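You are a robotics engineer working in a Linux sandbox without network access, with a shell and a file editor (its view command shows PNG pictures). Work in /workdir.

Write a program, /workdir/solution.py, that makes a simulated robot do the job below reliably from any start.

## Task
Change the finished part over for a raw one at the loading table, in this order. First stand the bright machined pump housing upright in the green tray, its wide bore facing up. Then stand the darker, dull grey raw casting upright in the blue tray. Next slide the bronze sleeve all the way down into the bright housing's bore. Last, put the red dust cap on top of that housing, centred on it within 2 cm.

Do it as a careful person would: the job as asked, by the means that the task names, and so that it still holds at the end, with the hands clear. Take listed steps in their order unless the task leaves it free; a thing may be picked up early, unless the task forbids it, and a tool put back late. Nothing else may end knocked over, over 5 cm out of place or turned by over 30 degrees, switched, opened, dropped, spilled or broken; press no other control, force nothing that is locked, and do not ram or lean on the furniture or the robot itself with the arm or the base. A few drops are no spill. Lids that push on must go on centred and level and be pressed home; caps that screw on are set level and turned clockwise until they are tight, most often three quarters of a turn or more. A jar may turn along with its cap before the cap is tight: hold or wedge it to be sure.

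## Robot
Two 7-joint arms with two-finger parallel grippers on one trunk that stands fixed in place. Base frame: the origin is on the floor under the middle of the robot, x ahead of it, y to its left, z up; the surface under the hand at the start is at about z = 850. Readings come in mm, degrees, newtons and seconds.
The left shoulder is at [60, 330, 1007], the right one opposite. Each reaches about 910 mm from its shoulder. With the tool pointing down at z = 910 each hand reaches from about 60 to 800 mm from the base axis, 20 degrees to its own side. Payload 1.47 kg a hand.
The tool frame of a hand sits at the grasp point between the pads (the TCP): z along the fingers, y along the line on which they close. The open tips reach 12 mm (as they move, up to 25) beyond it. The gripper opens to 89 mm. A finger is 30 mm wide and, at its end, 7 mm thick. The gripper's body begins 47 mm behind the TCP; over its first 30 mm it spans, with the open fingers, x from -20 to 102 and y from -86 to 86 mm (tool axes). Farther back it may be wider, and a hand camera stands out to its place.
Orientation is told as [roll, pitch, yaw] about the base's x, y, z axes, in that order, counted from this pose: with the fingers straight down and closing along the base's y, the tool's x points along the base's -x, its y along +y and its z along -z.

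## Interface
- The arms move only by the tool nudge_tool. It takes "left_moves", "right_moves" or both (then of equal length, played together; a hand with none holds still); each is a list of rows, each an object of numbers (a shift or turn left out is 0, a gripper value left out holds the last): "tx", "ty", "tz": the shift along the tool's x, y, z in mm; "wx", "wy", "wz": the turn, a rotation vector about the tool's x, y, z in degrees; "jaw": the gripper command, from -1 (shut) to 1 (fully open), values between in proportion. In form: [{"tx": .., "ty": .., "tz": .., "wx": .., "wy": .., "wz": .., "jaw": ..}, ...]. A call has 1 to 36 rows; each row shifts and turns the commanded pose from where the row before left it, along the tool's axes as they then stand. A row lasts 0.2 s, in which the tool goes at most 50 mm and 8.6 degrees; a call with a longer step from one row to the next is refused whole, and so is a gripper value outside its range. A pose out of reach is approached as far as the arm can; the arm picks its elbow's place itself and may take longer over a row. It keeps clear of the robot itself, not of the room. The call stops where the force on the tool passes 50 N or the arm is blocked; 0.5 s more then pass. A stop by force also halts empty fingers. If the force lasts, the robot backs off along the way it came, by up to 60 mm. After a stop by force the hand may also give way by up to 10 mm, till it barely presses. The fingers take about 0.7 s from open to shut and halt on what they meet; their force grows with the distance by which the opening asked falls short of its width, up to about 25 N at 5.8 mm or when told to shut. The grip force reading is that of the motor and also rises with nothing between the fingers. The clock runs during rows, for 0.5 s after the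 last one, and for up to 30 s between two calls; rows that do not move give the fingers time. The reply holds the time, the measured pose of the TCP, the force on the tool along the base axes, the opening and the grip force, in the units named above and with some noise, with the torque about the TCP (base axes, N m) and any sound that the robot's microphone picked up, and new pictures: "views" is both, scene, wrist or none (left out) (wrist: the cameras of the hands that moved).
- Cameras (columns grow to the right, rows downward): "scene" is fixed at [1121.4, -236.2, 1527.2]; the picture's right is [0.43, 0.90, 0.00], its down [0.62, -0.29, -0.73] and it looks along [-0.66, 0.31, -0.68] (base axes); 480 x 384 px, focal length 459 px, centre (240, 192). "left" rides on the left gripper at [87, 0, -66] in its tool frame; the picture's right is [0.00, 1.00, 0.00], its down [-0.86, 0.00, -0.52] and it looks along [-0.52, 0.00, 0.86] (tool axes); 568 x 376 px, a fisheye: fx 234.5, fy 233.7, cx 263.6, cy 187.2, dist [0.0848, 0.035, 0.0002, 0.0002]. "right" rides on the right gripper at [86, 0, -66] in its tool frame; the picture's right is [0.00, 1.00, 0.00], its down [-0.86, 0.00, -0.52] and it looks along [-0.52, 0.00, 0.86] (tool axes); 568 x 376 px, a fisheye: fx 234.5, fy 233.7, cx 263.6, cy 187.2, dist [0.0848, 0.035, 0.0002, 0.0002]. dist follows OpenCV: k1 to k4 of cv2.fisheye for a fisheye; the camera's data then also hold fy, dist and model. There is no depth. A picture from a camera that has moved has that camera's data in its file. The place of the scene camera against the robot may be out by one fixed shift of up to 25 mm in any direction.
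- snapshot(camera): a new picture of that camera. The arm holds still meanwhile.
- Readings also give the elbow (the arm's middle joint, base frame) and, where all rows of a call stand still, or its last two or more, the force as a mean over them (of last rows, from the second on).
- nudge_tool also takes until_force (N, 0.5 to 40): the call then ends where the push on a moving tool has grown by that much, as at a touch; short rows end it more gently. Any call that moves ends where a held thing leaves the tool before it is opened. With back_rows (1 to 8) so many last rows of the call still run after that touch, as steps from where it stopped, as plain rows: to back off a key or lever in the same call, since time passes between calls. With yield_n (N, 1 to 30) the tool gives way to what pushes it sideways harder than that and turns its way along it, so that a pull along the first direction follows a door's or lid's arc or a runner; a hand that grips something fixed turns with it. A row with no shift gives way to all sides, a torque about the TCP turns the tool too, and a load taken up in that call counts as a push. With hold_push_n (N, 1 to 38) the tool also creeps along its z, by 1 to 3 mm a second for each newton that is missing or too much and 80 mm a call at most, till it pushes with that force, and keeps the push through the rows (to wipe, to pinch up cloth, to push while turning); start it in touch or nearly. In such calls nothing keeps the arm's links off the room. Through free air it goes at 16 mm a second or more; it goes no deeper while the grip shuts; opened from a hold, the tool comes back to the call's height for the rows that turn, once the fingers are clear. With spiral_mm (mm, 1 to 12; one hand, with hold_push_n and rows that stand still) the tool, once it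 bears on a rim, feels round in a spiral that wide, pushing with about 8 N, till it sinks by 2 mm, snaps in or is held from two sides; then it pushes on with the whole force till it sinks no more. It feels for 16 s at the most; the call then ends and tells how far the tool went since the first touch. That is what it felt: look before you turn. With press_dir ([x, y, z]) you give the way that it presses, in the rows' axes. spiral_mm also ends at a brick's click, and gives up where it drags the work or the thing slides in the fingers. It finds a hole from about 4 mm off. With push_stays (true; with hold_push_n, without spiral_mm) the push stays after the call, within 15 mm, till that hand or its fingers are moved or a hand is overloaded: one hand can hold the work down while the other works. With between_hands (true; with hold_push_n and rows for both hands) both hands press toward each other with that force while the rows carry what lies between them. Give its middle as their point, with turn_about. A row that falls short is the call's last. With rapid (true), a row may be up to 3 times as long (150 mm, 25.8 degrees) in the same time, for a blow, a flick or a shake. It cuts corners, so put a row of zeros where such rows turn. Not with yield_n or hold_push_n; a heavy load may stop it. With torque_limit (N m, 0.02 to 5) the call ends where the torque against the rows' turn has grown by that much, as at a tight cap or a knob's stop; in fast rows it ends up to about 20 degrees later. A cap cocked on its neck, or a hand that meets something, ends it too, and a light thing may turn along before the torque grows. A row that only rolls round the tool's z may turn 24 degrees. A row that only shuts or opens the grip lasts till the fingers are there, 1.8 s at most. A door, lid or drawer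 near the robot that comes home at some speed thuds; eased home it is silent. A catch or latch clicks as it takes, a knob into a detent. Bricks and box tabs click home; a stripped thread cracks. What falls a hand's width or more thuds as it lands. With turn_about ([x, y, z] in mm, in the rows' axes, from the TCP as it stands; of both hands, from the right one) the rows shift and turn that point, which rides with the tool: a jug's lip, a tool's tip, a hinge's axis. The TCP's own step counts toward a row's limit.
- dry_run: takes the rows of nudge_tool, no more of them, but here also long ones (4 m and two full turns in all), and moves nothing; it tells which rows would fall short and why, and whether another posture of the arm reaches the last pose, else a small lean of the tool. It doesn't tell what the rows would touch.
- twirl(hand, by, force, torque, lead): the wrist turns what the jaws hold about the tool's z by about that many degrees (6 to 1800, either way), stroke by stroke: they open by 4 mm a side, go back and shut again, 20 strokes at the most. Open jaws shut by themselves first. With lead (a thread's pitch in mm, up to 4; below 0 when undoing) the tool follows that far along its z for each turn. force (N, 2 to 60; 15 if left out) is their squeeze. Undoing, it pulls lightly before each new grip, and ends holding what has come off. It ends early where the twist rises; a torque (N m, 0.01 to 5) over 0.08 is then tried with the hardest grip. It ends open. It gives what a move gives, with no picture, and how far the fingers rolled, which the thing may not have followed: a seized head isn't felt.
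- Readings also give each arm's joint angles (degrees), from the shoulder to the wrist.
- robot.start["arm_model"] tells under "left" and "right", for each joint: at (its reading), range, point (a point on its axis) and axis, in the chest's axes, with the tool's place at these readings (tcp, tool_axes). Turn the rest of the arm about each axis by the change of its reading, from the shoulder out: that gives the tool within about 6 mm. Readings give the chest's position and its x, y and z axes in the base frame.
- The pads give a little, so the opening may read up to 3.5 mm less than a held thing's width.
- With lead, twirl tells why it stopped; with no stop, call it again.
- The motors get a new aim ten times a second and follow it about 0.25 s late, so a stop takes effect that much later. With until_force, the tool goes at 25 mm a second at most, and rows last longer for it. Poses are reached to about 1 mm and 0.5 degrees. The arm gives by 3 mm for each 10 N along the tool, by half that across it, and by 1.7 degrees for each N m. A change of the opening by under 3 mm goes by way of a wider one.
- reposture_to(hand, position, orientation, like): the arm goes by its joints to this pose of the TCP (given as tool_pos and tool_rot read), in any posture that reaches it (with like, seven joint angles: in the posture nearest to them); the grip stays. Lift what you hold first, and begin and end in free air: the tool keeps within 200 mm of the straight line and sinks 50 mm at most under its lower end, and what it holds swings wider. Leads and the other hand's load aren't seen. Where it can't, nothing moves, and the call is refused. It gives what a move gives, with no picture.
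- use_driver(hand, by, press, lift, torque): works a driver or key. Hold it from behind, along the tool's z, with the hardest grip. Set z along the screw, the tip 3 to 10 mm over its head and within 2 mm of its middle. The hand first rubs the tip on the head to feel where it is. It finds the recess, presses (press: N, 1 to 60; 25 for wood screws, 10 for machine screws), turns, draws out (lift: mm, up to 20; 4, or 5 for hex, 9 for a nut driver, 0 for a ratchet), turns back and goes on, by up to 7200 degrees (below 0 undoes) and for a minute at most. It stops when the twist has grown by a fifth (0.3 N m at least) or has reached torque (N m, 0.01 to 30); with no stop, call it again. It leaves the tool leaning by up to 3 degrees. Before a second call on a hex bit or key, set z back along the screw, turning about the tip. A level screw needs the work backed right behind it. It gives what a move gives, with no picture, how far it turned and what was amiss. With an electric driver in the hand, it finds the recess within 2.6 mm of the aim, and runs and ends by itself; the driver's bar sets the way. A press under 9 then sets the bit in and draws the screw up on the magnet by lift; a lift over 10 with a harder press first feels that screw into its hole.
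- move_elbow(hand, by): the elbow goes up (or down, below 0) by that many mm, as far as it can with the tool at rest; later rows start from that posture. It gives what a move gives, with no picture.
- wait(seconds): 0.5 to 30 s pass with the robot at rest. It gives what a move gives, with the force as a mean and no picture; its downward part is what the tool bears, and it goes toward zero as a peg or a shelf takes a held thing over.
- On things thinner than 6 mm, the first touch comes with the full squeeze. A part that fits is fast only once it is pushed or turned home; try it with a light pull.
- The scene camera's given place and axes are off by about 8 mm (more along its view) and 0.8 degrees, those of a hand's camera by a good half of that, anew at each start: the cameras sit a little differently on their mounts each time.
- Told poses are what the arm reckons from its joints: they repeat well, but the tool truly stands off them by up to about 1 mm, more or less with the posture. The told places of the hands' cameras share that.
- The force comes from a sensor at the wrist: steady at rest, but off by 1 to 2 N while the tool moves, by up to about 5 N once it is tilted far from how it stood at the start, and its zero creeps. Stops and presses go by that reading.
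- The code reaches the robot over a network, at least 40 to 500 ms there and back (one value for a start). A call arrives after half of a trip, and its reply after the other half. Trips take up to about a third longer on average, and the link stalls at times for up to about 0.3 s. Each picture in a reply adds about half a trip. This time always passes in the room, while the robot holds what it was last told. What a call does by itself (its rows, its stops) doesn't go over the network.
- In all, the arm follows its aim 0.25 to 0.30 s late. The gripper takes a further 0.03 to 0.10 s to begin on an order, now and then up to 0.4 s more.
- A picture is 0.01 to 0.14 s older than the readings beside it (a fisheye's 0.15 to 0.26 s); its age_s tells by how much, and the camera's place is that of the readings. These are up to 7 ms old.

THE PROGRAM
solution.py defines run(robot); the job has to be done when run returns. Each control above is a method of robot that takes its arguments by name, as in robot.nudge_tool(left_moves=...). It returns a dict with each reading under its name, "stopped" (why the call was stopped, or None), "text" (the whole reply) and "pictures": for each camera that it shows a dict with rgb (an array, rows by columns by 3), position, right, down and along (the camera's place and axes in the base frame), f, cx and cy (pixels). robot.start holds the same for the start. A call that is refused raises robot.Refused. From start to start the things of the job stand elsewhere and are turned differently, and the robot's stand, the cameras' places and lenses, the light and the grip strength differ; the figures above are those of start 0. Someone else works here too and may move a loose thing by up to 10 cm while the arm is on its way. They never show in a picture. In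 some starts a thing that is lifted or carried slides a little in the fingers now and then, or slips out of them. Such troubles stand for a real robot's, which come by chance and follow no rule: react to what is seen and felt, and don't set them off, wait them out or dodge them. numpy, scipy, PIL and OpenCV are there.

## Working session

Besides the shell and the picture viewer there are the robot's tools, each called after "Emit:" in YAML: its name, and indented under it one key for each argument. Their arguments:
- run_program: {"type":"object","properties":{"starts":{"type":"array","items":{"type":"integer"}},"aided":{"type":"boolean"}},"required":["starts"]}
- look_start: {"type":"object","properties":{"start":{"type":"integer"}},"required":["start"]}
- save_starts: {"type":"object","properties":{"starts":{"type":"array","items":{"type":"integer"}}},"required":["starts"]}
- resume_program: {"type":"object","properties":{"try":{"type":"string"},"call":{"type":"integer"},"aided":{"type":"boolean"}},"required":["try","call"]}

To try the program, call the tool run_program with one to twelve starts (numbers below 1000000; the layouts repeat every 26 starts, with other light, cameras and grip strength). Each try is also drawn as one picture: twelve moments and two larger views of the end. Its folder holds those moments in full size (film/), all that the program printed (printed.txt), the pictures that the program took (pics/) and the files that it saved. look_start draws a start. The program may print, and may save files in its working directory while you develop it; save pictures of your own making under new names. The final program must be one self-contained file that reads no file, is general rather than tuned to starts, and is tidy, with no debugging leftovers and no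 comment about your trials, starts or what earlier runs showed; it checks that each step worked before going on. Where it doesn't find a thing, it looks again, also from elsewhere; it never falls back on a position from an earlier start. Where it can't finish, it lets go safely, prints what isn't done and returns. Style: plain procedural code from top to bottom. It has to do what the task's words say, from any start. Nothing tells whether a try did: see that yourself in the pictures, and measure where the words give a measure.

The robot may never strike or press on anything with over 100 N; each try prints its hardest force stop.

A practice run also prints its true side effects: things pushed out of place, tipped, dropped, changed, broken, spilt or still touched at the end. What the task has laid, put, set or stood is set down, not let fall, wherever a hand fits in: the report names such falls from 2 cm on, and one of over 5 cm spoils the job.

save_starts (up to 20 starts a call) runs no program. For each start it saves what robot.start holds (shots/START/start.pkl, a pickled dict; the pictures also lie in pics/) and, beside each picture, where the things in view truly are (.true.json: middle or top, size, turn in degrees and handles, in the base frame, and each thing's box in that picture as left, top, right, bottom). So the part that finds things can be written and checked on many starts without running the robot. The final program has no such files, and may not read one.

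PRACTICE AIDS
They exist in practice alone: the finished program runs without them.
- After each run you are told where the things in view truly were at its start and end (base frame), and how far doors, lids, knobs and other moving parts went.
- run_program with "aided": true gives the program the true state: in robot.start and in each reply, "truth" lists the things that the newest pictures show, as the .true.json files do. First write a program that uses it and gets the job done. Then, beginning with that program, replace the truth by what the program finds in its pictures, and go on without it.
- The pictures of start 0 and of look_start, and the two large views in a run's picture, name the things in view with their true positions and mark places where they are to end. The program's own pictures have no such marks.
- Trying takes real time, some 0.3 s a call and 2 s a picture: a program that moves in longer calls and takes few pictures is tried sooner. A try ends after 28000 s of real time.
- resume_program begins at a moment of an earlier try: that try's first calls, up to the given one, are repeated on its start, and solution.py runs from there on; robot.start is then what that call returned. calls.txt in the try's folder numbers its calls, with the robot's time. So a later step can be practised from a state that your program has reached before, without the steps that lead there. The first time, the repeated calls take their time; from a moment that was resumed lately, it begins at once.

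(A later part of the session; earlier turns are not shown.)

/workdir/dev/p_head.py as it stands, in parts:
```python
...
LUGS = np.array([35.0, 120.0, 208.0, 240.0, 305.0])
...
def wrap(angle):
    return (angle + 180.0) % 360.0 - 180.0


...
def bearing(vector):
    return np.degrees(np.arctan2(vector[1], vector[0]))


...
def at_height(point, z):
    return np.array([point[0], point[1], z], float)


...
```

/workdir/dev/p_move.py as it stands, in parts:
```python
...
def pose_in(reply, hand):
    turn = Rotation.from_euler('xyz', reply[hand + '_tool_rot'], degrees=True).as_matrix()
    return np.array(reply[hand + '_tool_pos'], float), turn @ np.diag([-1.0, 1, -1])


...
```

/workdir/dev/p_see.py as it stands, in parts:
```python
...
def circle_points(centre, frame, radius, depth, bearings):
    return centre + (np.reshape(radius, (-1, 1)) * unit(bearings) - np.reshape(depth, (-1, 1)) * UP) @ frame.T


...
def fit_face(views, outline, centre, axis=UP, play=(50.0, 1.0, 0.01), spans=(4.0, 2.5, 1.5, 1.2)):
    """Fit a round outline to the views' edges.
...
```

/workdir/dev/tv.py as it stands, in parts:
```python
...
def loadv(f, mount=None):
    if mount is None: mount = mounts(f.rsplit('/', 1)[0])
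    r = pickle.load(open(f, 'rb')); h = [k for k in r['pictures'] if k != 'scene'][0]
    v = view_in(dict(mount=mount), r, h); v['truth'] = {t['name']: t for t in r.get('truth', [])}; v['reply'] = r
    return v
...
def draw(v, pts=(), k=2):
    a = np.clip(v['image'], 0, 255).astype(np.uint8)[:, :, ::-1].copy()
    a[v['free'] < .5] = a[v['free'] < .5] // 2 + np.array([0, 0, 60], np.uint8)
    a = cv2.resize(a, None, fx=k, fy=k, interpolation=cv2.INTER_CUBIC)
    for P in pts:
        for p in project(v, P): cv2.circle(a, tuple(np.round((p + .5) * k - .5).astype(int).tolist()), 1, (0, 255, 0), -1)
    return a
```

Emit:
run_program:
  starts: [0]
  aided: true

```text
start 0: the program ran to its end; ended at 284 s after 116 calls; force stops 0; side effects: sleeve is still touched; picture: runs/011_start0/film.png
truly, at the start (base frame, mm): machined pump housing middle [544.0, -71.0, 898.0], turned -90.0 degrees; green parts tray top [630.0, 225.0, 854.0], turned -90.0 degrees; raw casting middle [557.0, 294.0, 898.0], turned -90.0 degrees; blue parts tray top [587.0, -110.0, 854.0], turned -90.0 degrees; bronze sleeve middle [381.0, -125.0, 877.0], turned 87.0 degrees; No 1 housing's bore top [547.0, -70.0, 888.0], turned -96.0 degrees; dust cap middle [376.0, 195.0, 866.0], turned -178.0 degrees; sponge middle [430.0, 400.0, 866.0]; parts tray middle [587.0, -110.0, 867.0], turned -90.0 degrees; parts tray middle [630.0, 225.0, 867.0], turned -90.0 degrees; left table drawer middle [482.0, 190.0, 726.0], slid to 0.0 (shut 0.0, open 320.0)
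truly, at the end (base frame, mm): machined pump housing middle [502.0, -128.0, 898.0], turned -87.0 degrees; green parts tray top [630.0, 225.0, 854.0], turned -90.0 degrees; raw casting middle [557.0, 294.0, 898.0], turned -90.0 degrees; blue parts tray top [587.0, -112.0, 854.0], turned -90.0 degrees; bronze sleeve middle [552.0, -79.0, 979.0], turned -10.0 degrees; No 1 housing's bore top [504.0, -127.0, 888.0], turned -93.0 degrees; dust cap middle [376.0, 195.0, 866.0], turned -178.0 degrees; parts tray middle [587.0, -112.0, 867.0], turned -90.0 degrees; chip brush middle [450.0, 550.0, 859.0], turned -90.0 degrees; sponge middle [430.0, 400.0, 866.0]; parts tray middle [630.0, 225.0, 867.0], turned -90.0 degrees; hex key middle [650.0, -385.0, 852.0], turned -78.0 degrees; left table drawer middle [482.0, 190.0, 726.0], slid to 0.0 (shut 0.0, open 320.0)
truly, parts that move: left table drawer slides from 0 (shut) to 320 (open) mm: 0 at the start, 0 to 0 on the way, 0 at the end; right table drawer slides from 0 (shut) to 320 (open) mm: 0 at the start, 0 to 0 on the way, 0 at the end
```

```bash
cd /workdir/runs/011_start0; grep -E "#|TRUE (bronze|mach|blue)" trace.txt | cut -c1-200 | sed 's/   # //' | tail -n +14
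```

```text
plan sleeve right cost 9 [ 381.9 -124.7  904.3] [140.  -0.   0.] [547.8 -70.1 996. ] [50. -0.  0.]
notice sleeve score 0.89 share 0.77 [ 382.  -124.4  904.5] [32.4 37.3]
      TRUE bronze sleeve ([381.0, -125.0, 892.0], 87.0, 0)
      TRUE bronze sleeve ([503.0, -124.0, 983.0], -3.0, 0)
notice housing score 0.61 share 0.81 [548.2 -69.8 942.3] [37.1 47.5]
in hand [0.6 0.  0.1]
=== trial 0 0 8
notice housing score 0.62 share 0.81 [548.3 -69.7 942.3] [37.1 47.5]
dipped tcp(u,w,z) [ 2.9 -0.3 -0.7] att [ 0.  -0.2  8.2] F [-0.1  0.  -5.3] M [ 0.1 -0.2  0. ] stopped in row 11 (right hand): the force on the tool change
wall tcp(u,w,z) [ 7.9 -0.  -1.7] att [ 0.2 -0.3  8.4] F [-5.3 -1.3 -0.4] M [ 0.1 -0.2  0.1] None
      TRUE machined pump housing ([546.0, -72.0, 898.0], -90.0, 0)
      TRUE bronze sleeve ([551.0, -73.0, 967.0], -2.0, 8)
straight tcp(u,w,z) [ 2.8  0.9 -2.7] att [0.1 0.  0.7] F [-3.5  1.7 -1.5] M [ 0.4  2.5 -0.6] None
      TRUE bronze sleeve ([550.0, -71.0, 966.0], -3.0, 2)
push tcp(u,w,z) [ 1.5  0.6 -3.6] att [ 0.1  0.  -0.9] F [-1.  -0.3  2.3] M [1.3 0.  0.2] None
      TRUE machined pump housing ([546.0, -73.0, 898.0], -90.0, 0)
      TRUE bronze sleeve ([549.0, -71.0, 965.0], -3.0, 2)
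out tcp(u,w,z) [ 1.8  0.3 10.1] att [ 0.1  0.2 -1.2] F [-0.2  0.1 -5.4] M [-0.1 -0.3  0.1] None
      TRUE machined pump housing ([546.0, -74.0, 898.0], -90.0, 0)
      TRUE bronze sleeve ([550.0, -71.0, 978.0], -3.0, 2)
=== trial 0 2 8
      TRUE bronze sleeve ([503.0, -124.0, 983.0], -3.0, 2)
notice housing score 0.61 share 0.83 [550.4 -72.4 942.2] [37.1 47.5]
dipped tcp(u,w,z) [2.7 2.1 3.2] att [-0.3 -0.1  8.1] F [-0.2 -0.3 -5.3] M [ 0.5 -0.4  0.1] stopped in row 7 (right hand): the force on the tool changed
wall tcp(u,w,z) [ 8.5  2.1 -1.4] att [-0.2 -0.2  8.3] F [-3.2 -2.1 -3.6] M [-0.3  0.9  0.1] None
      TRUE machined pump housing ([549.0, -74.0, 898.0], -91.0, 0)
      TRUE bronze sleeve ([555.0, -74.0, 967.0], -3.0, 9)
straight tcp(u,w,z) [ 3.1  2.9 -2. ] att [-0.1  0.2  1.1] F [-3.7  1.8 -1.1] M [ 0.1  4.1 -0.4] None
      TRUE machined pump housing ([549.0, -74.0, 898.0], -90.0, 0)
      TRUE bronze sleeve ([553.0, -72.0, 967.0], -3.0, 4)
push tcp(u,w,z) [ 2.4  2.8 -1.9] att [-0.1  0.1  0. ] F [-0.9 -0.1  2.4] M [1.1 2.2 0. ] None
      TRUE blue parts tray ([588.0, -111.0, 854.0], -90.0, None)
out tcp(u,w,z) [2.7 3.5 4.3] att [-0.1 -0.2 -0.3] F [ -0.2  -0.4 -15.1] M [ 1.  -0.4  0.1] None
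      TRUE machined pump housing ([551.0, -74.0, 904.0], -90.0, 0)
      TRUE bronze sleeve ([554.0, -72.0, 973.0], -3.0, 3)
=== trial 0 -2 8
      TRUE machined pump housing ([504.0, -127.0, 915.0], -90.0, 3)
      TRUE bronze sleeve ([505.0, -127.0, 984.0], -3.0, 0)
dipped tcp(u,w,z) [ 2.9 -1.9  6. ] att [-0.1  0.4  8. ] F [-0.4 -0.2 -4.9] M [ 0.7 -0.5  0. ] stopped in row 5 (right hand): the force on the tool changed
wall tcp(u,w,z) [10.  -1.8  2.8] att [-0.   0.5  7.9] F [-0.7  1.3 -1.7] M [ 0.3 -1.1  0.2] None
      TRUE machined pump housing ([504.0, -125.0, 898.0], -90.0, 0)
      TRUE blue parts tray ([587.0, -111.0, 854.0], -90.0, None)
      TRUE bronze sleeve ([552.0, -79.0, 969.0], -3.0, 12)
straight tcp(u,w,z) [ 4.  -1.3 -2.1] att [-0.2  0.1  0.1] F [-0.3  0.8 -0.8] M [ 1.   1.5 -0.4] None
      TRUE bronze sleeve ([550.0, -79.0, 964.0], -4.0, 16)
push tcp(u,w,z) [ 4.4  3.2 -6.6] att [-0.2  0.1  0.2] F [0.5 1.6 1.9] M [ 0.5  2.1 -0.6] None
      TRUE bronze sleeve ([552.0, -77.0, 960.0], -6.0, 24)
out tcp(u,w,z) [3.8 1.2 9.2] att [ 0.   0.8 -1. ] F [ 0.1 -0.2 -5.5] M [0.6 0.1 0. ] None
      TRUE machined pump housing ([504.0, -126.0, 898.0], -90.0, 0)
      TRUE bronze sleeve ([551.0, -78.0, 976.0], -6.0, 24)
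=== trial -2 0 8
      TRUE bronze sleeve ([503.0, -129.0, 981.0], -5.0, 20)
dipped tcp(u,w,z) [1.7 0.  0.2] att [-0.3  0.1  8.4] F [-0.5  0.4 -4.4] M [ 1.  -1.   0.1] stopped in row 12 (right hand): the force on the tool change
wall tcp(u,w,z) [ 9.6  0.5 -2.8] att [-0.2 -0.4  8. ] F [-0.2  0.7 -2. ] M [ 0.2 -1.   0.3] None
      TRUE bronze sleeve ([551.0, -79.0, 964.0], -4.0, 24)
straight tcp(u,w,z) [ 3.9  0.4 -5.7] att [-0.4 -0.3  0.5] F [ 1.6  2.1 -1.2] M [ 0.5  0.4 -0.4] None
      TRUE machined pump housing ([503.0, -126.0, 898.0], -89.0, 0)
      TRUE bronze sleeve ([549.0, -79.0, 961.0], -6.0, 25)
push tcp(u,w,z) [ 4.7  2.7 -8.2] att [-0.5 -0.3  1.3] F [1.  1.9 1.7] M [-0.2  1.5 -0.4] None
      TRUE bronze sleeve ([551.0, -78.0, 959.0], -6.0, 28)
out tcp(u,w,z) [ 3.9 -0.2  9.2] att [ 0.  -0.1  0.8] F [-0.3 -0.3 -5.6] M [ 0.7 -0.4 -0.1] None
      TRUE machined pump housing ([503.0, -126.0, 898.0], -88.0, 0)
      TRUE bronze sleeve ([549.0, -80.0, 976.0], -6.0, 28)
=== trial 2 1 8
      TRUE bronze sleeve ([503.0, -130.0, 981.0], -5.0, 21)
dipped tcp(u,w,z) [ 4.3  1.3 -1.6] att [ 0.1 -0.2  8.1] F [-0.6  0.2 -5.4] M [ 0.6 -0.8  0. ] stopped in row 12 (right hand): the force on the tool change
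wall tcp(u,w,z) [12.3  1.2 -5. ] att [ 0.1 -0.3  7.9] F [-0.3  0.5 -2.1] M [ 0.2 -1.3  0.2] None
      TRUE bronze sleeve ([554.0, -81.0, 962.0], -4.0, 25)
straight tcp(u,w,z) [ 5.8  1.9 -7.2] att [-0.4 -0.1  0.5] F [-0.3  3.  -0.7] M [ 0.7  1.6 -1. ] None
      TRUE bronze sleeve ([551.0, -79.0, 960.0], -7.0, 28)
push tcp(u,w,z) [  5.6   5.9 -12.8] att [-0.4 -0.2  0.6] F [-0.2  3.4  0.4] M [-0.   1.6 -1.1] None
      TRUE bronze sleeve ([553.0, -77.0, 955.0], -9.0, 37)
out tcp(u,w,z) [5.7 1.8 9.9] att [ 0.3  0.2 -0.7] F [-0.2 -0.1 -5.9] M [ 0.7 -0.3  0. ] None
      TRUE bronze sleeve ([551.0, -81.0, 978.0], -9.0, 37)
=== trial 0 0 5
      TRUE machined pump housing ([502.0, -127.0, 898.0], -88.0, 0)
      TRUE bronze sleeve ([503.0, -129.0, 980.0], -4.0, 16)
dipped tcp(u,w,z) [ 0.5  0.7 -0.5] att [ 0.  -0.1  5.3] F [-0.7  0.5 -4.8] M [ 0.1 -0.9  0.1] stopped in row 10 (right hand): the force on the tool change
wall tcp(u,w,z) [ 8.4  0.6 -3.6] att [ 0.1 -0.1  5.1] F [ 0.4  1.  -2.2] M [-0.3 -1.8  0.5] None
      TRUE bronze sleeve ([552.0, -79.0, 962.0], -4.0, 21)
straight tcp(u,w,z) [ 4.8  1.  -6. ] att [-0.3 -0.2  1. ] F [-1.8  2.  -0.6] M [ 0.1  1.5 -1.1] None
      TRUE bronze sleeve ([551.0, -78.0, 960.0], -6.0, 24)
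push tcp(u,w,z) [  5.1   6.3 -12.6] att [-0.3 -0.3  0.8] F [-0.2  3.1  0. ] M [-0.3  1.2 -0.9] None
      TRUE bronze sleeve ([552.0, -76.0, 955.0], -9.0, 35)
out tcp(u,w,z) [5.2 2.1 9.9] att [ 0.2  0.4 -0.1] F [ 0.   0.  -5.6] M [ 0.3 -0.2  0. ] None
      TRUE bronze sleeve ([551.0, -80.0, 977.0], -8.0, 35)
=== trial 0 2 5
      TRUE bronze sleeve ([503.0, -128.0, 979.0], -4.0, 16)
dipped tcp(u,w,z) [ 0.4  1.8 -0.9] att [-0.3 -0.1  5.2] F [-0.6  0.2 -4.6] M [ 0.8 -1.1  0.1] stopped in row 10 (right hand): the force on the tool change
wall tcp(u,w,z) [ 8.8  2.3 -3.8] att [-0.3 -0.2  5.1] F [-0.6  1.  -2.4] M [-0.8 -1.4  0.1] None
      TRUE bronze sleeve ([554.0, -78.0, 962.0], -5.0, 21)
straight tcp(u,w,z) [ 4.8  3.2 -7.1] att [-0.5 -0.1  0.4] F [-0.9  3.1 -0.7] M [-0.4  1.5 -1.1] None
      TRUE bronze sleeve ([552.0, -77.0, 959.0], -7.0, 26)
push tcp(u,w,z) [  4.5   8.9 -16.8] att [-0.5 -0.2  0.3] F [-0.5  3.7 -1.2] M [ 0.1  1.4 -1.2] None
      TRUE blue parts tray ([587.0, -112.0, 854.0], -90.0, None)
      TRUE bronze sleeve ([553.0, -75.0, 951.0], -11.0, 41)
out tcp(u,w,z) [ 4.8  4.6 11.1] att [ 0.6 -0.2 -1. ] F [-0.2 -0.1 -5.6] M [ 0.8 -0.3  0.1] None
      TRUE machined pump housing ([502.0, -128.0, 898.0], -87.0, 0)
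      TRUE bronze sleeve ([552.0, -79.0, 979.0], -10.0, 41)
```

```bash
cd /workdir/dev; cat > t8.py <<'E'
from tv import *
F=sorted(glob.glob('../runs/009_start0/v*.pkl'))
tcp0=np.array([548.9,-69.5,997.1])
ims=[]
for f in F[-7:]:
    v=loadv(f); tcp,axes=pose_in(v['reply'],'right'); h=bearing(axes[:,0])
    b=h+np.arange(-100,100.1,2.0); b=b[np.abs(wrap(b[:,None]-LUGS)).min(1)>9]
    oh=(np.full(len(b),47.5),np.zeros(len(b)),b)
    H=fit_face([v],oh,np.array([548.,-70,942]),play=(50,0.01,0.01))
    b=h+np.arange(-50,50.1,2.0)
    os_=(np.full(len(b),36.8),np.zeros(len(b)),b)
    S=fit_face([v],os_,at_height(tcp,942.2),play=(50,0.01,0.01))
    b=h+180+np.arange(-24,24.1,2.0)
    oi=(np.full(len(b),32.6),np.zeros(len(b)),b)
    I=fit_face([v],oi,at_height(tcp,942.2),play=(50,0.01,0.01))
    print(f[-8:],'tcp',(tcp-tcp0)[:2],'H',H['centre'][:2],H['radii'],'%.2f'%H['share'],'S-tcp',(axes.T@(S['centre']-tcp))[:2],S['radii'],'%.2f'%S['share'],'I-tcp',(axes.T@(I['centre']-tcp))[:2],I['radii'],'centre at tcp',(tcp-tcp0+H['centre']-S['centre'])[:2])
    ims.append(draw(v,[circle_points(H['centre'],np.eye(3),*oh),circle_points(S['centre'],np.eye(3),*os_),circle_points(I['centre'],np.eye(3),*oi)],4)[400:1050,680:1480])
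cv2.imwrite('a.png',np.vstack([np.hstack([ims[0],ims[3]]),np.hstack([ims[5],ims[6]])]))
E
python t8.py
```

```text
v034.pkl tcp [0.6 0.4] H [547.52 -70.15] [47.66] 0.99 S-tcp [0.72 0.54] [36.86] 0.98 I-tcp [0.43 0.74] [32.6] centre at tcp [-2.2  -0.57]
v059.pkl tcp [-0.3 -0.4] H [547.62 -69.89] [47.66] 0.99 S-tcp [0.81 0.59] [36.89] 0.96 I-tcp [0.92 1.07] [32.6] centre at tcp [-2.52 -0.19]
v084.pkl tcp [ 1.1 -1.1] H [547.87 -70.21] [47.62] 0.99 S-tcp [0.74 0.7 ] [36.88] 0.98 I-tcp [0.78 1.07] [32.6] centre at tcp [-2.06 -0.7 ]
v109.pkl tcp [-0.7 -0.9] H [547.69 -70.17] [47.64] 0.99 S-tcp [0.63 0.39] [36.9] 0.82 I-tcp [0.34 0.74] [32.6] centre at tcp [-1.95 -0.71]
v134.pkl tcp [ 2.1 -0.4] H [547.55 -70.1 ] [47.64] 0.99 S-tcp [0.65 0.68] [36.84] 1.00 I-tcp [0.06 0.81] [32.6] centre at tcp [-1.95 -0.54]
v159.pkl tcp [ 1.6 -1.5] H [547.65 -70.06] [47.65] 0.99 S-tcp [0.62 0.72] [36.86] 0.88 I-tcp [0.33 1.05] [32.6] centre at tcp [-2.31 -0.31]
v184.pkl tcp [-2.1 -1.9] H [547.5  -70.41] [47.63] 0.97 S-tcp [ 1.65 -0.47] [36.86] 1.00 I-tcp [0.04 1.08] [32.6] centre at tcp [-2.53 -2.16]
```

View /workdir/dev/a.png

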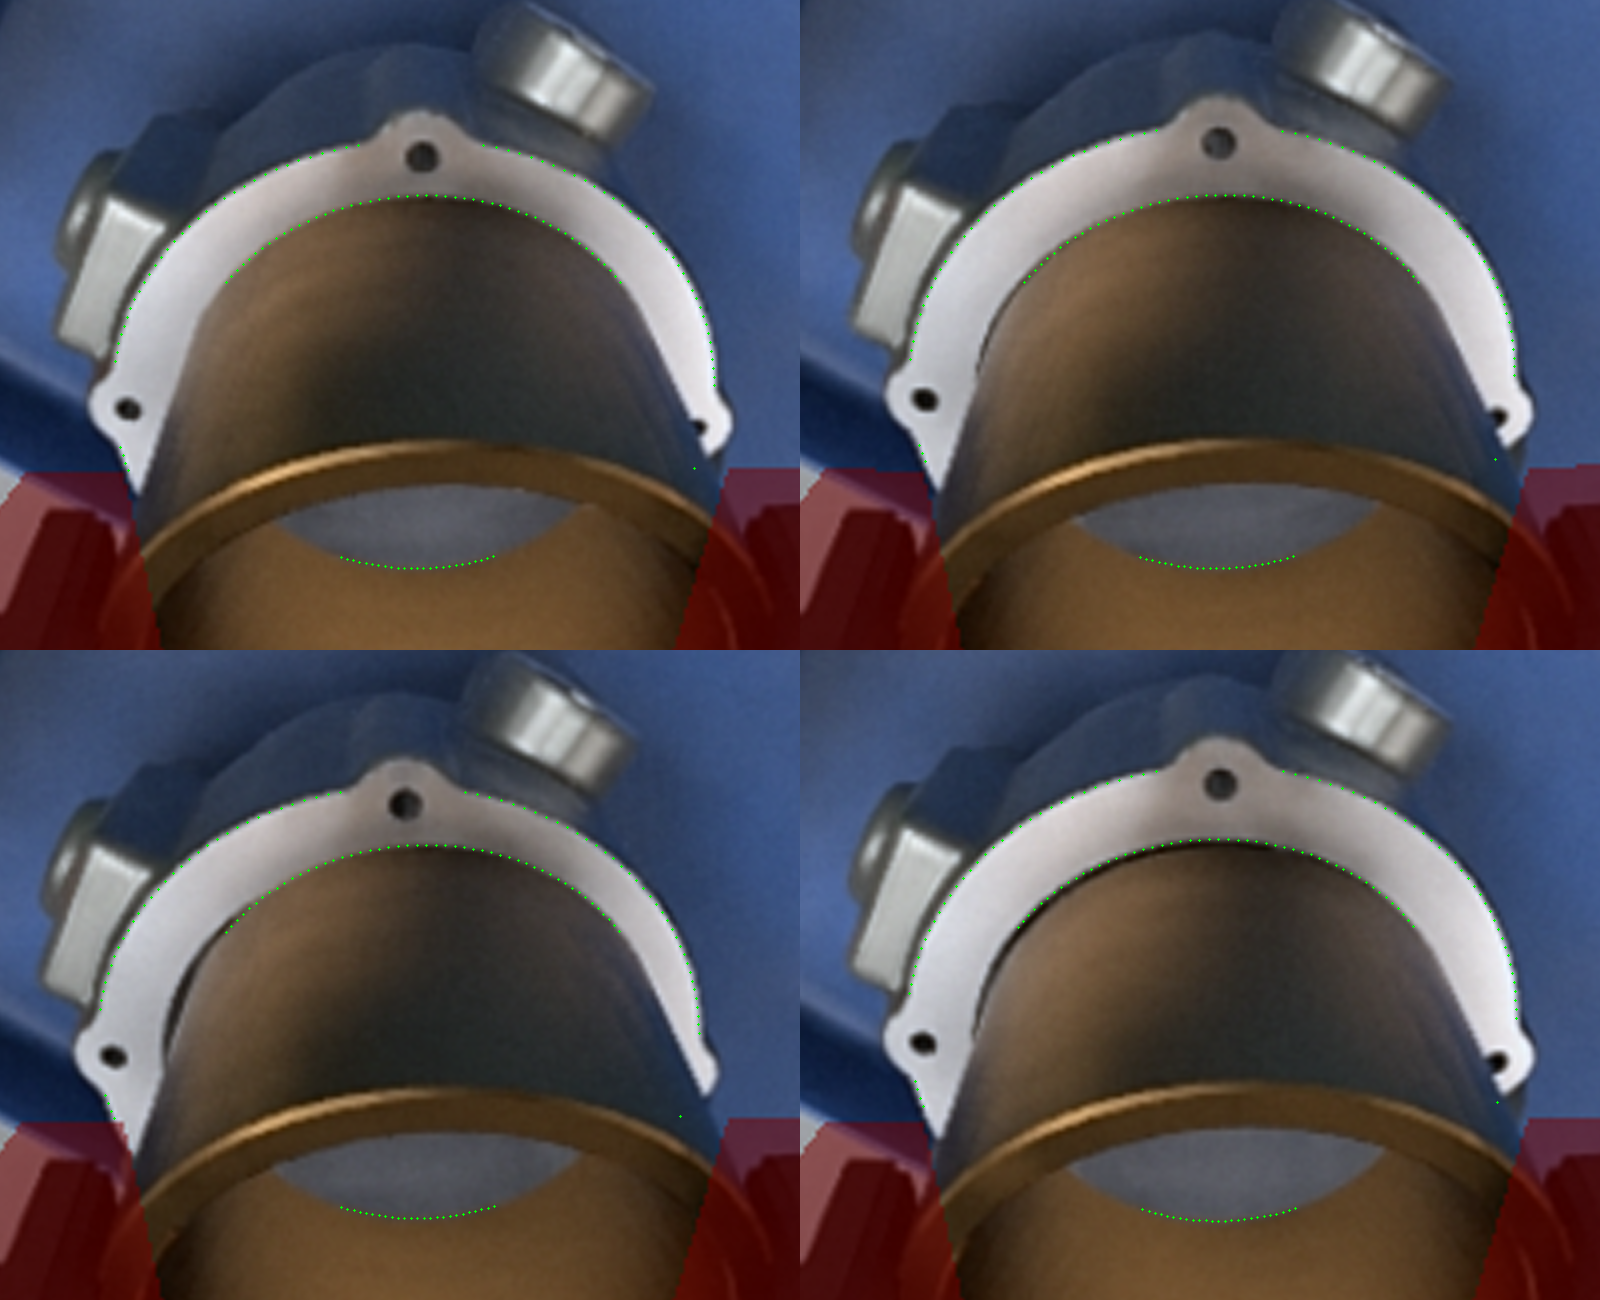

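```bash
cd /workdir/dev; ls; cat build.sh; cat p_head.py p_move.py
```

```text
a.png
build.sh
cam.py
kin.py
layouts.pkl
lib.py
m_left_0.png
m_left_1.png
m_left_2.png
m_right_0.png
m_right_1.png
m_right_2.png
m_scene_0.png
m_scene_1.png
m_scene_2.png
mk.py
mont.py
mounts.pkl
p_collect.py
p_find.py
p_head.py
p_log.py
p_move.py
p_plan.py
p_see.py
p_task.py
summ.py
t1.py
t2.py
t3.py
t4.py
t5.py
t6.py
t7.py
t8.py
tplan.py
tv.py
x_probe.py
x_tilt.py
#!/bin/bash
cd /workdir/dev
cat p_head.py p_see.py p_move.py p_find.py p_plan.py p_task.py ${1:-} p_log.py > ../solution.py
python -m py_compile ../solution.py
"""Change the finished pump housing over for a raw casting, then fit its sleeve and dust cap.

Lengths are in mm, angles in degrees, forces in N, all in the base frame unless said otherwise.
A hand's attitude is (heading, lean, roll): the heading is where the tool's x axis (the camera's
side) points, the lean tips the fingers toward that side, and the roll is about that axis.
"""
import cv2
import numpy as np
from scipy.optimize import least_squares
from scipy.spatial.transform import Rotation

TABLE = 850.0
TRAY_FLOOR = TABLE + 4
TRAY_RIM = TABLE + 35
TRAY_HALF = np.array([142.5, 150.0])
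TRAY_WALL = 8.0

# rim: height of the round face that is looked for; circles: radii of its edges;
# spread: radius that holds the whole thing, bosses included.
THINGS = {
    'housing': dict(rim=88.0, height=88.0, circles=(37.1, 47.5), spread=65.0, jaw=50.0, width=14.0),
    'casting': dict(rim=88.0, height=88.0, circles=(33.9, 47.4), spread=65.0, jaw=50.0, width=17.0),
    'sleeve': dict(rim=54.0, height=54.0, circles=(32.7, 37.0), spread=37.0, jaw=89.0, width=74.0),
    'cap': dict(rim=13.7, height=32.0, circles=(44.0,), spread=44.0, jaw=50.0, width=6.0),
}
TWIN = {'housing': 'casting', 'casting': 'housing'}
LUGS = np.array([35.0, 120.0, 208.0, 240.0, 305.0])
# Bearings round a housing or casting at which no boss is in the outer finger's way, with a
# cost for the narrow gaps.
WALLS = ((51.0, 0.0), (321.0, 0.0), (132.0, 15.0), (232.0, 20.0))
WORK_MIDDLE = np.array([560.0, 0.0])
WORK_HALF = 520.0

LOOKOUTS = (((520, -130), 0), ((520, 130), 0), ((430, -300), 60), ((430, 300), -60),
            ((700, -100), 0), ((700, 200), 0), ((380, -20), -90), ((380, 20), 90))
CARRY_GAP = 14.0
ATTEMPTS = 7

SHOULDER = {'left': np.array([60.0, 330.0, 1007.0]), 'right': np.array([60.0, -330.0, 1007.0])}
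OTHER = {'left': 'right', 'right': 'left'}
CAMERA = np.array([86.3, 0.0, -65.7])
SIGHT = np.array([-0.45, 0.0, 0.893])
UP = np.array([0.0, 0.0, 1.0])


def wrap(angle):
    return (angle + 180.0) % 360.0 - 180.0


def unit(angle):
    angle = np.radians(angle)
    return np.stack([np.cos(angle), np.sin(angle), np.zeros_like(angle)], -1)


def bearing(vector):
    return np.degrees(np.arctan2(vector[1], vector[0]))


def flat(vector):
    return float(np.hypot(vector[0], vector[1]))


def at_height(point, z):
    return np.array([point[0], point[1], z], float)


def turned(rotation_vector):
    return Rotation.from_rotvec(rotation_vector, degrees=True).as_matrix()


# ---------------------------------------------------------------- arms

def axes_of(attitude):
    heading, lean, roll = attitude
    return Rotation.from_euler('ZYX', [heading, -lean, roll], degrees=True).as_matrix() @ np.diag([1.0, -1, -1])


def attitude_of(axes):
    heading, pitch, roll = Rotation.from_matrix(axes @ np.diag([1.0, -1, -1])).as_euler('ZYX', degrees=True)
    return np.array([heading, -pitch, roll])


def reading(cell, hand, name):
    return np.array(cell['reply'][hand + '_' + name], float)


def pose_in(reply, hand):
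    turn = Rotation.from_euler('xyz', reply[hand + '_tool_rot'], degrees=True).as_matrix()
    return np.array(reply[hand + '_tool_pos'], float), turn @ np.diag([-1.0, 1, -1])


def tool(cell, hand):
    """The TCP and the tool's axes as last read."""
    return pose_in(cell['reply'], hand)


def outward(hand, point):
    """Bearing of a point from a shoulder: the heading at which the wrist is in mid travel."""
    return bearing(point - SHOULDER[hand])


def heading_for(hand, tcp, axes):
    """The heading counted so that a turn between two poses keeps the wrist off its stops."""
    return outward(hand, tcp) + wrap(bearing(axes[:, 0]) - outward(hand, tcp))


def reach_to_spare(hand, tcp, axes):
    """How far a pose lies inside the arm's easy range; below 0 it is out of it."""
    along = axes[:, 2]
    flange = tcp - 247.0 * along - SHOULDER[hand]
    offset = flange - (flange @ along) * along
    stretch = np.linalg.norm(flange - 76.0 * offset / np.linalg.norm(offset))
    twist = abs(wrap(bearing(axes[:, 0]) - bearing(flange)))
    return min(643.0 - stretch, stretch - 200.0, 4 * (150.0 - twist))


def nudge(cell, hand, rows, **options):
    """Play rows of any number; gives why they were stopped, or None."""
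    for first in range(0, len(rows), 36):
        cell['reply'] = cell['robot'].nudge_tool(**{hand + '_moves': rows[first:first + 36]}, **options)
        if cell['reply']['stopped']:
            return cell['reply']['stopped']
    return None


def move(cell, hand, poses, pace=40.0, jaw=None, **options):
    """Go through (tcp, axes) poses at pace mm a row, with a soft start and end."""
    knots = []
    for tcp, axes in [tool(cell, hand)] + list(poses):
        knots.append([*tcp, heading_for(hand, tcp, axes), *attitude_of(axes)[1:]])
    knots = np.array(knots)
    legs = np.diff(knots, axis=0)
    durations = np.maximum(np.linalg.norm(legs[:, :3], axis=1) / pace, np.abs(legs[:, 3:]).sum(1) / 8.0)
    times = np.append(0.0, np.cumsum(durations + 1e-6))
    speeds = np.ones(int(np.ceil(times[-1])))
    if len(speeds) > 2 and 'until_force' not in options:
        speeds = np.concatenate([[0.3, 0.7], speeds[2:], [0.7, 0.3]])
    ticks = np.append(0.0, np.cumsum(speeds)) * times[-1] / speeds.sum()
    track = np.array([np.interp(ticks, times, column) for column in knots.T]).T
    rows = []
    for here, there in zip(track, track[1:]):
        axes = axes_of(here[3:])
        turn = Rotation.from_matrix(axes.T @ axes_of(there[3:])).as_rotvec(degrees=True)
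        rows.append(dict(zip(('tx', 'ty', 'tz', 'wx', 'wy', 'wz'),
                             map(float, [*(axes.T @ (there - here)[:3]), *turn]))))
    if jaw is not None:
        rows[0]['jaw'] = jaw_for(jaw)
    return nudge(cell, hand, rows, **options)


def jaw_for(opening):
    return float(np.clip(opening / 44.5 - 1.0, -1.0, 1.0))


def set_jaw(cell, hand, opening):
    """Open or shut the fingers; gives the opening at which they came to rest."""
    nudge(cell, hand, [{'jaw': jaw_for(opening)}, {'tz': 0.0}])
    return float(reading(cell, hand, 'opening'))


def settle(cell, hand, tcp, axes, within=0.5):
    """Trim the pose by small steps till it reads as asked."""
    for _ in range(4):
        now, now_axes = tool(cell, hand)
        turn = Rotation.from_matrix(now_axes.T @ axes).as_rotvec(degrees=True)
        if np.linalg.norm(now - tcp) < within and np.linalg.norm(turn) < within:
            return
        if move(cell, hand, [(tcp, axes)], pace=10.0):
            return


def top_of(name, thing):
    return thing['centre'][2] - THINGS[name]['rim'] + THINGS[name]['height']


def clear_height(cell):
    """Height of the TCP at which the fingers pass over everything on the table."""
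    return 42.0 + max([TRAY_FLOOR + THINGS['housing']['height']]
                      + [top_of(name, thing) for name, thing in cell['things'].items()])


def travel(cell, hand, tcp, axes, jaw=None):
    """Take an empty hand to a pose by way of a height that clears everything on the table."""
    park(cell, OTHER[hand])
    go_over(cell, hand, tcp, axes, jaw)


def go_over(cell, hand, tcp, axes, jaw=None):
    now, now_axes = tool(cell, hand)
    clear = clear_height(cell)
    poses = [(at_height(now, max(now[2], clear)), now_axes), (at_height(tcp, max(tcp[2], clear)), axes), (tcp, axes)]
    stopped = move(cell, hand, poses, jaw=jaw)
    if stopped:
        print('%s arm: %s' % (hand, stopped))
        move(cell, hand, [(tool(cell, hand)[0] + 30 * UP, tool(cell, hand)[1])])


def park(cell, hand):
    """Put a hand beside its shoulder, off the table and out of the other's way."""
    side = np.sign(SHOULDER[hand][1])
    tcp = at_height(SHOULDER[hand] + 330 * unit(45.0 * side), TABLE + 270)
    if np.linalg.norm(tool(cell, hand)[0] - tcp) > 40:
        go_over(cell, hand, tcp, axes_of([45.0 * side, 0, 0]))


def view_in(cell, reply, hand):
    """A hand camera's picture in a reply, with all that is needed to measure in it."""
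    picture = reply['pictures'][hand]
    tcp, axes = pose_in(reply, hand)
    image = white_balanced(picture['rgb'])
    view = dict(hand=hand, image=image, smooth=cv2.GaussianBlur(image, (0, 0), 0.7),
                dist=list(picture['dist']), centre=np.array([picture['cx'], picture['cy']]),
                focal=np.array([picture['f'], picture['fy']]),
                told=(tcp + axes @ CAMERA, np.array([picture[k] for k in ('right', 'down', 'along')]).T))
    view = mounted(view, cell['mount'].get(hand, np.zeros(6)))
    view['free'] = free_pixels(view, tcp, axes, reply[hand + '_opening'])
    return view


def look(cell, hand):
    nudge(cell, hand, [{'tz': 0.0}], views='wrist')
    return view_in(cell, cell['reply'], hand)


def look_at(cell, hand, target, distance, swing=0.0, leans=(25, 15, 33, 0, 42), aside=0.0):
    """A view of the target from about that distance, or None where the arm cannot get there."""
    for lean in leans:
        axes = axes_of([outward(hand, target) + swing, lean, 0])
        tcp = target - axes @ (CAMERA + distance * SIGHT + [0, aside, 0])
        sight = axes @ SIGHT
        tcp += sight * max(clear_height(cell) - tcp[2], 0.0) / sight[2]
        if reach_to_spare(hand, tcp, axes) > 5:
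            travel(cell, hand, tcp, axes, jaw=89.0)
            return look(cell, hand)
    return None
```

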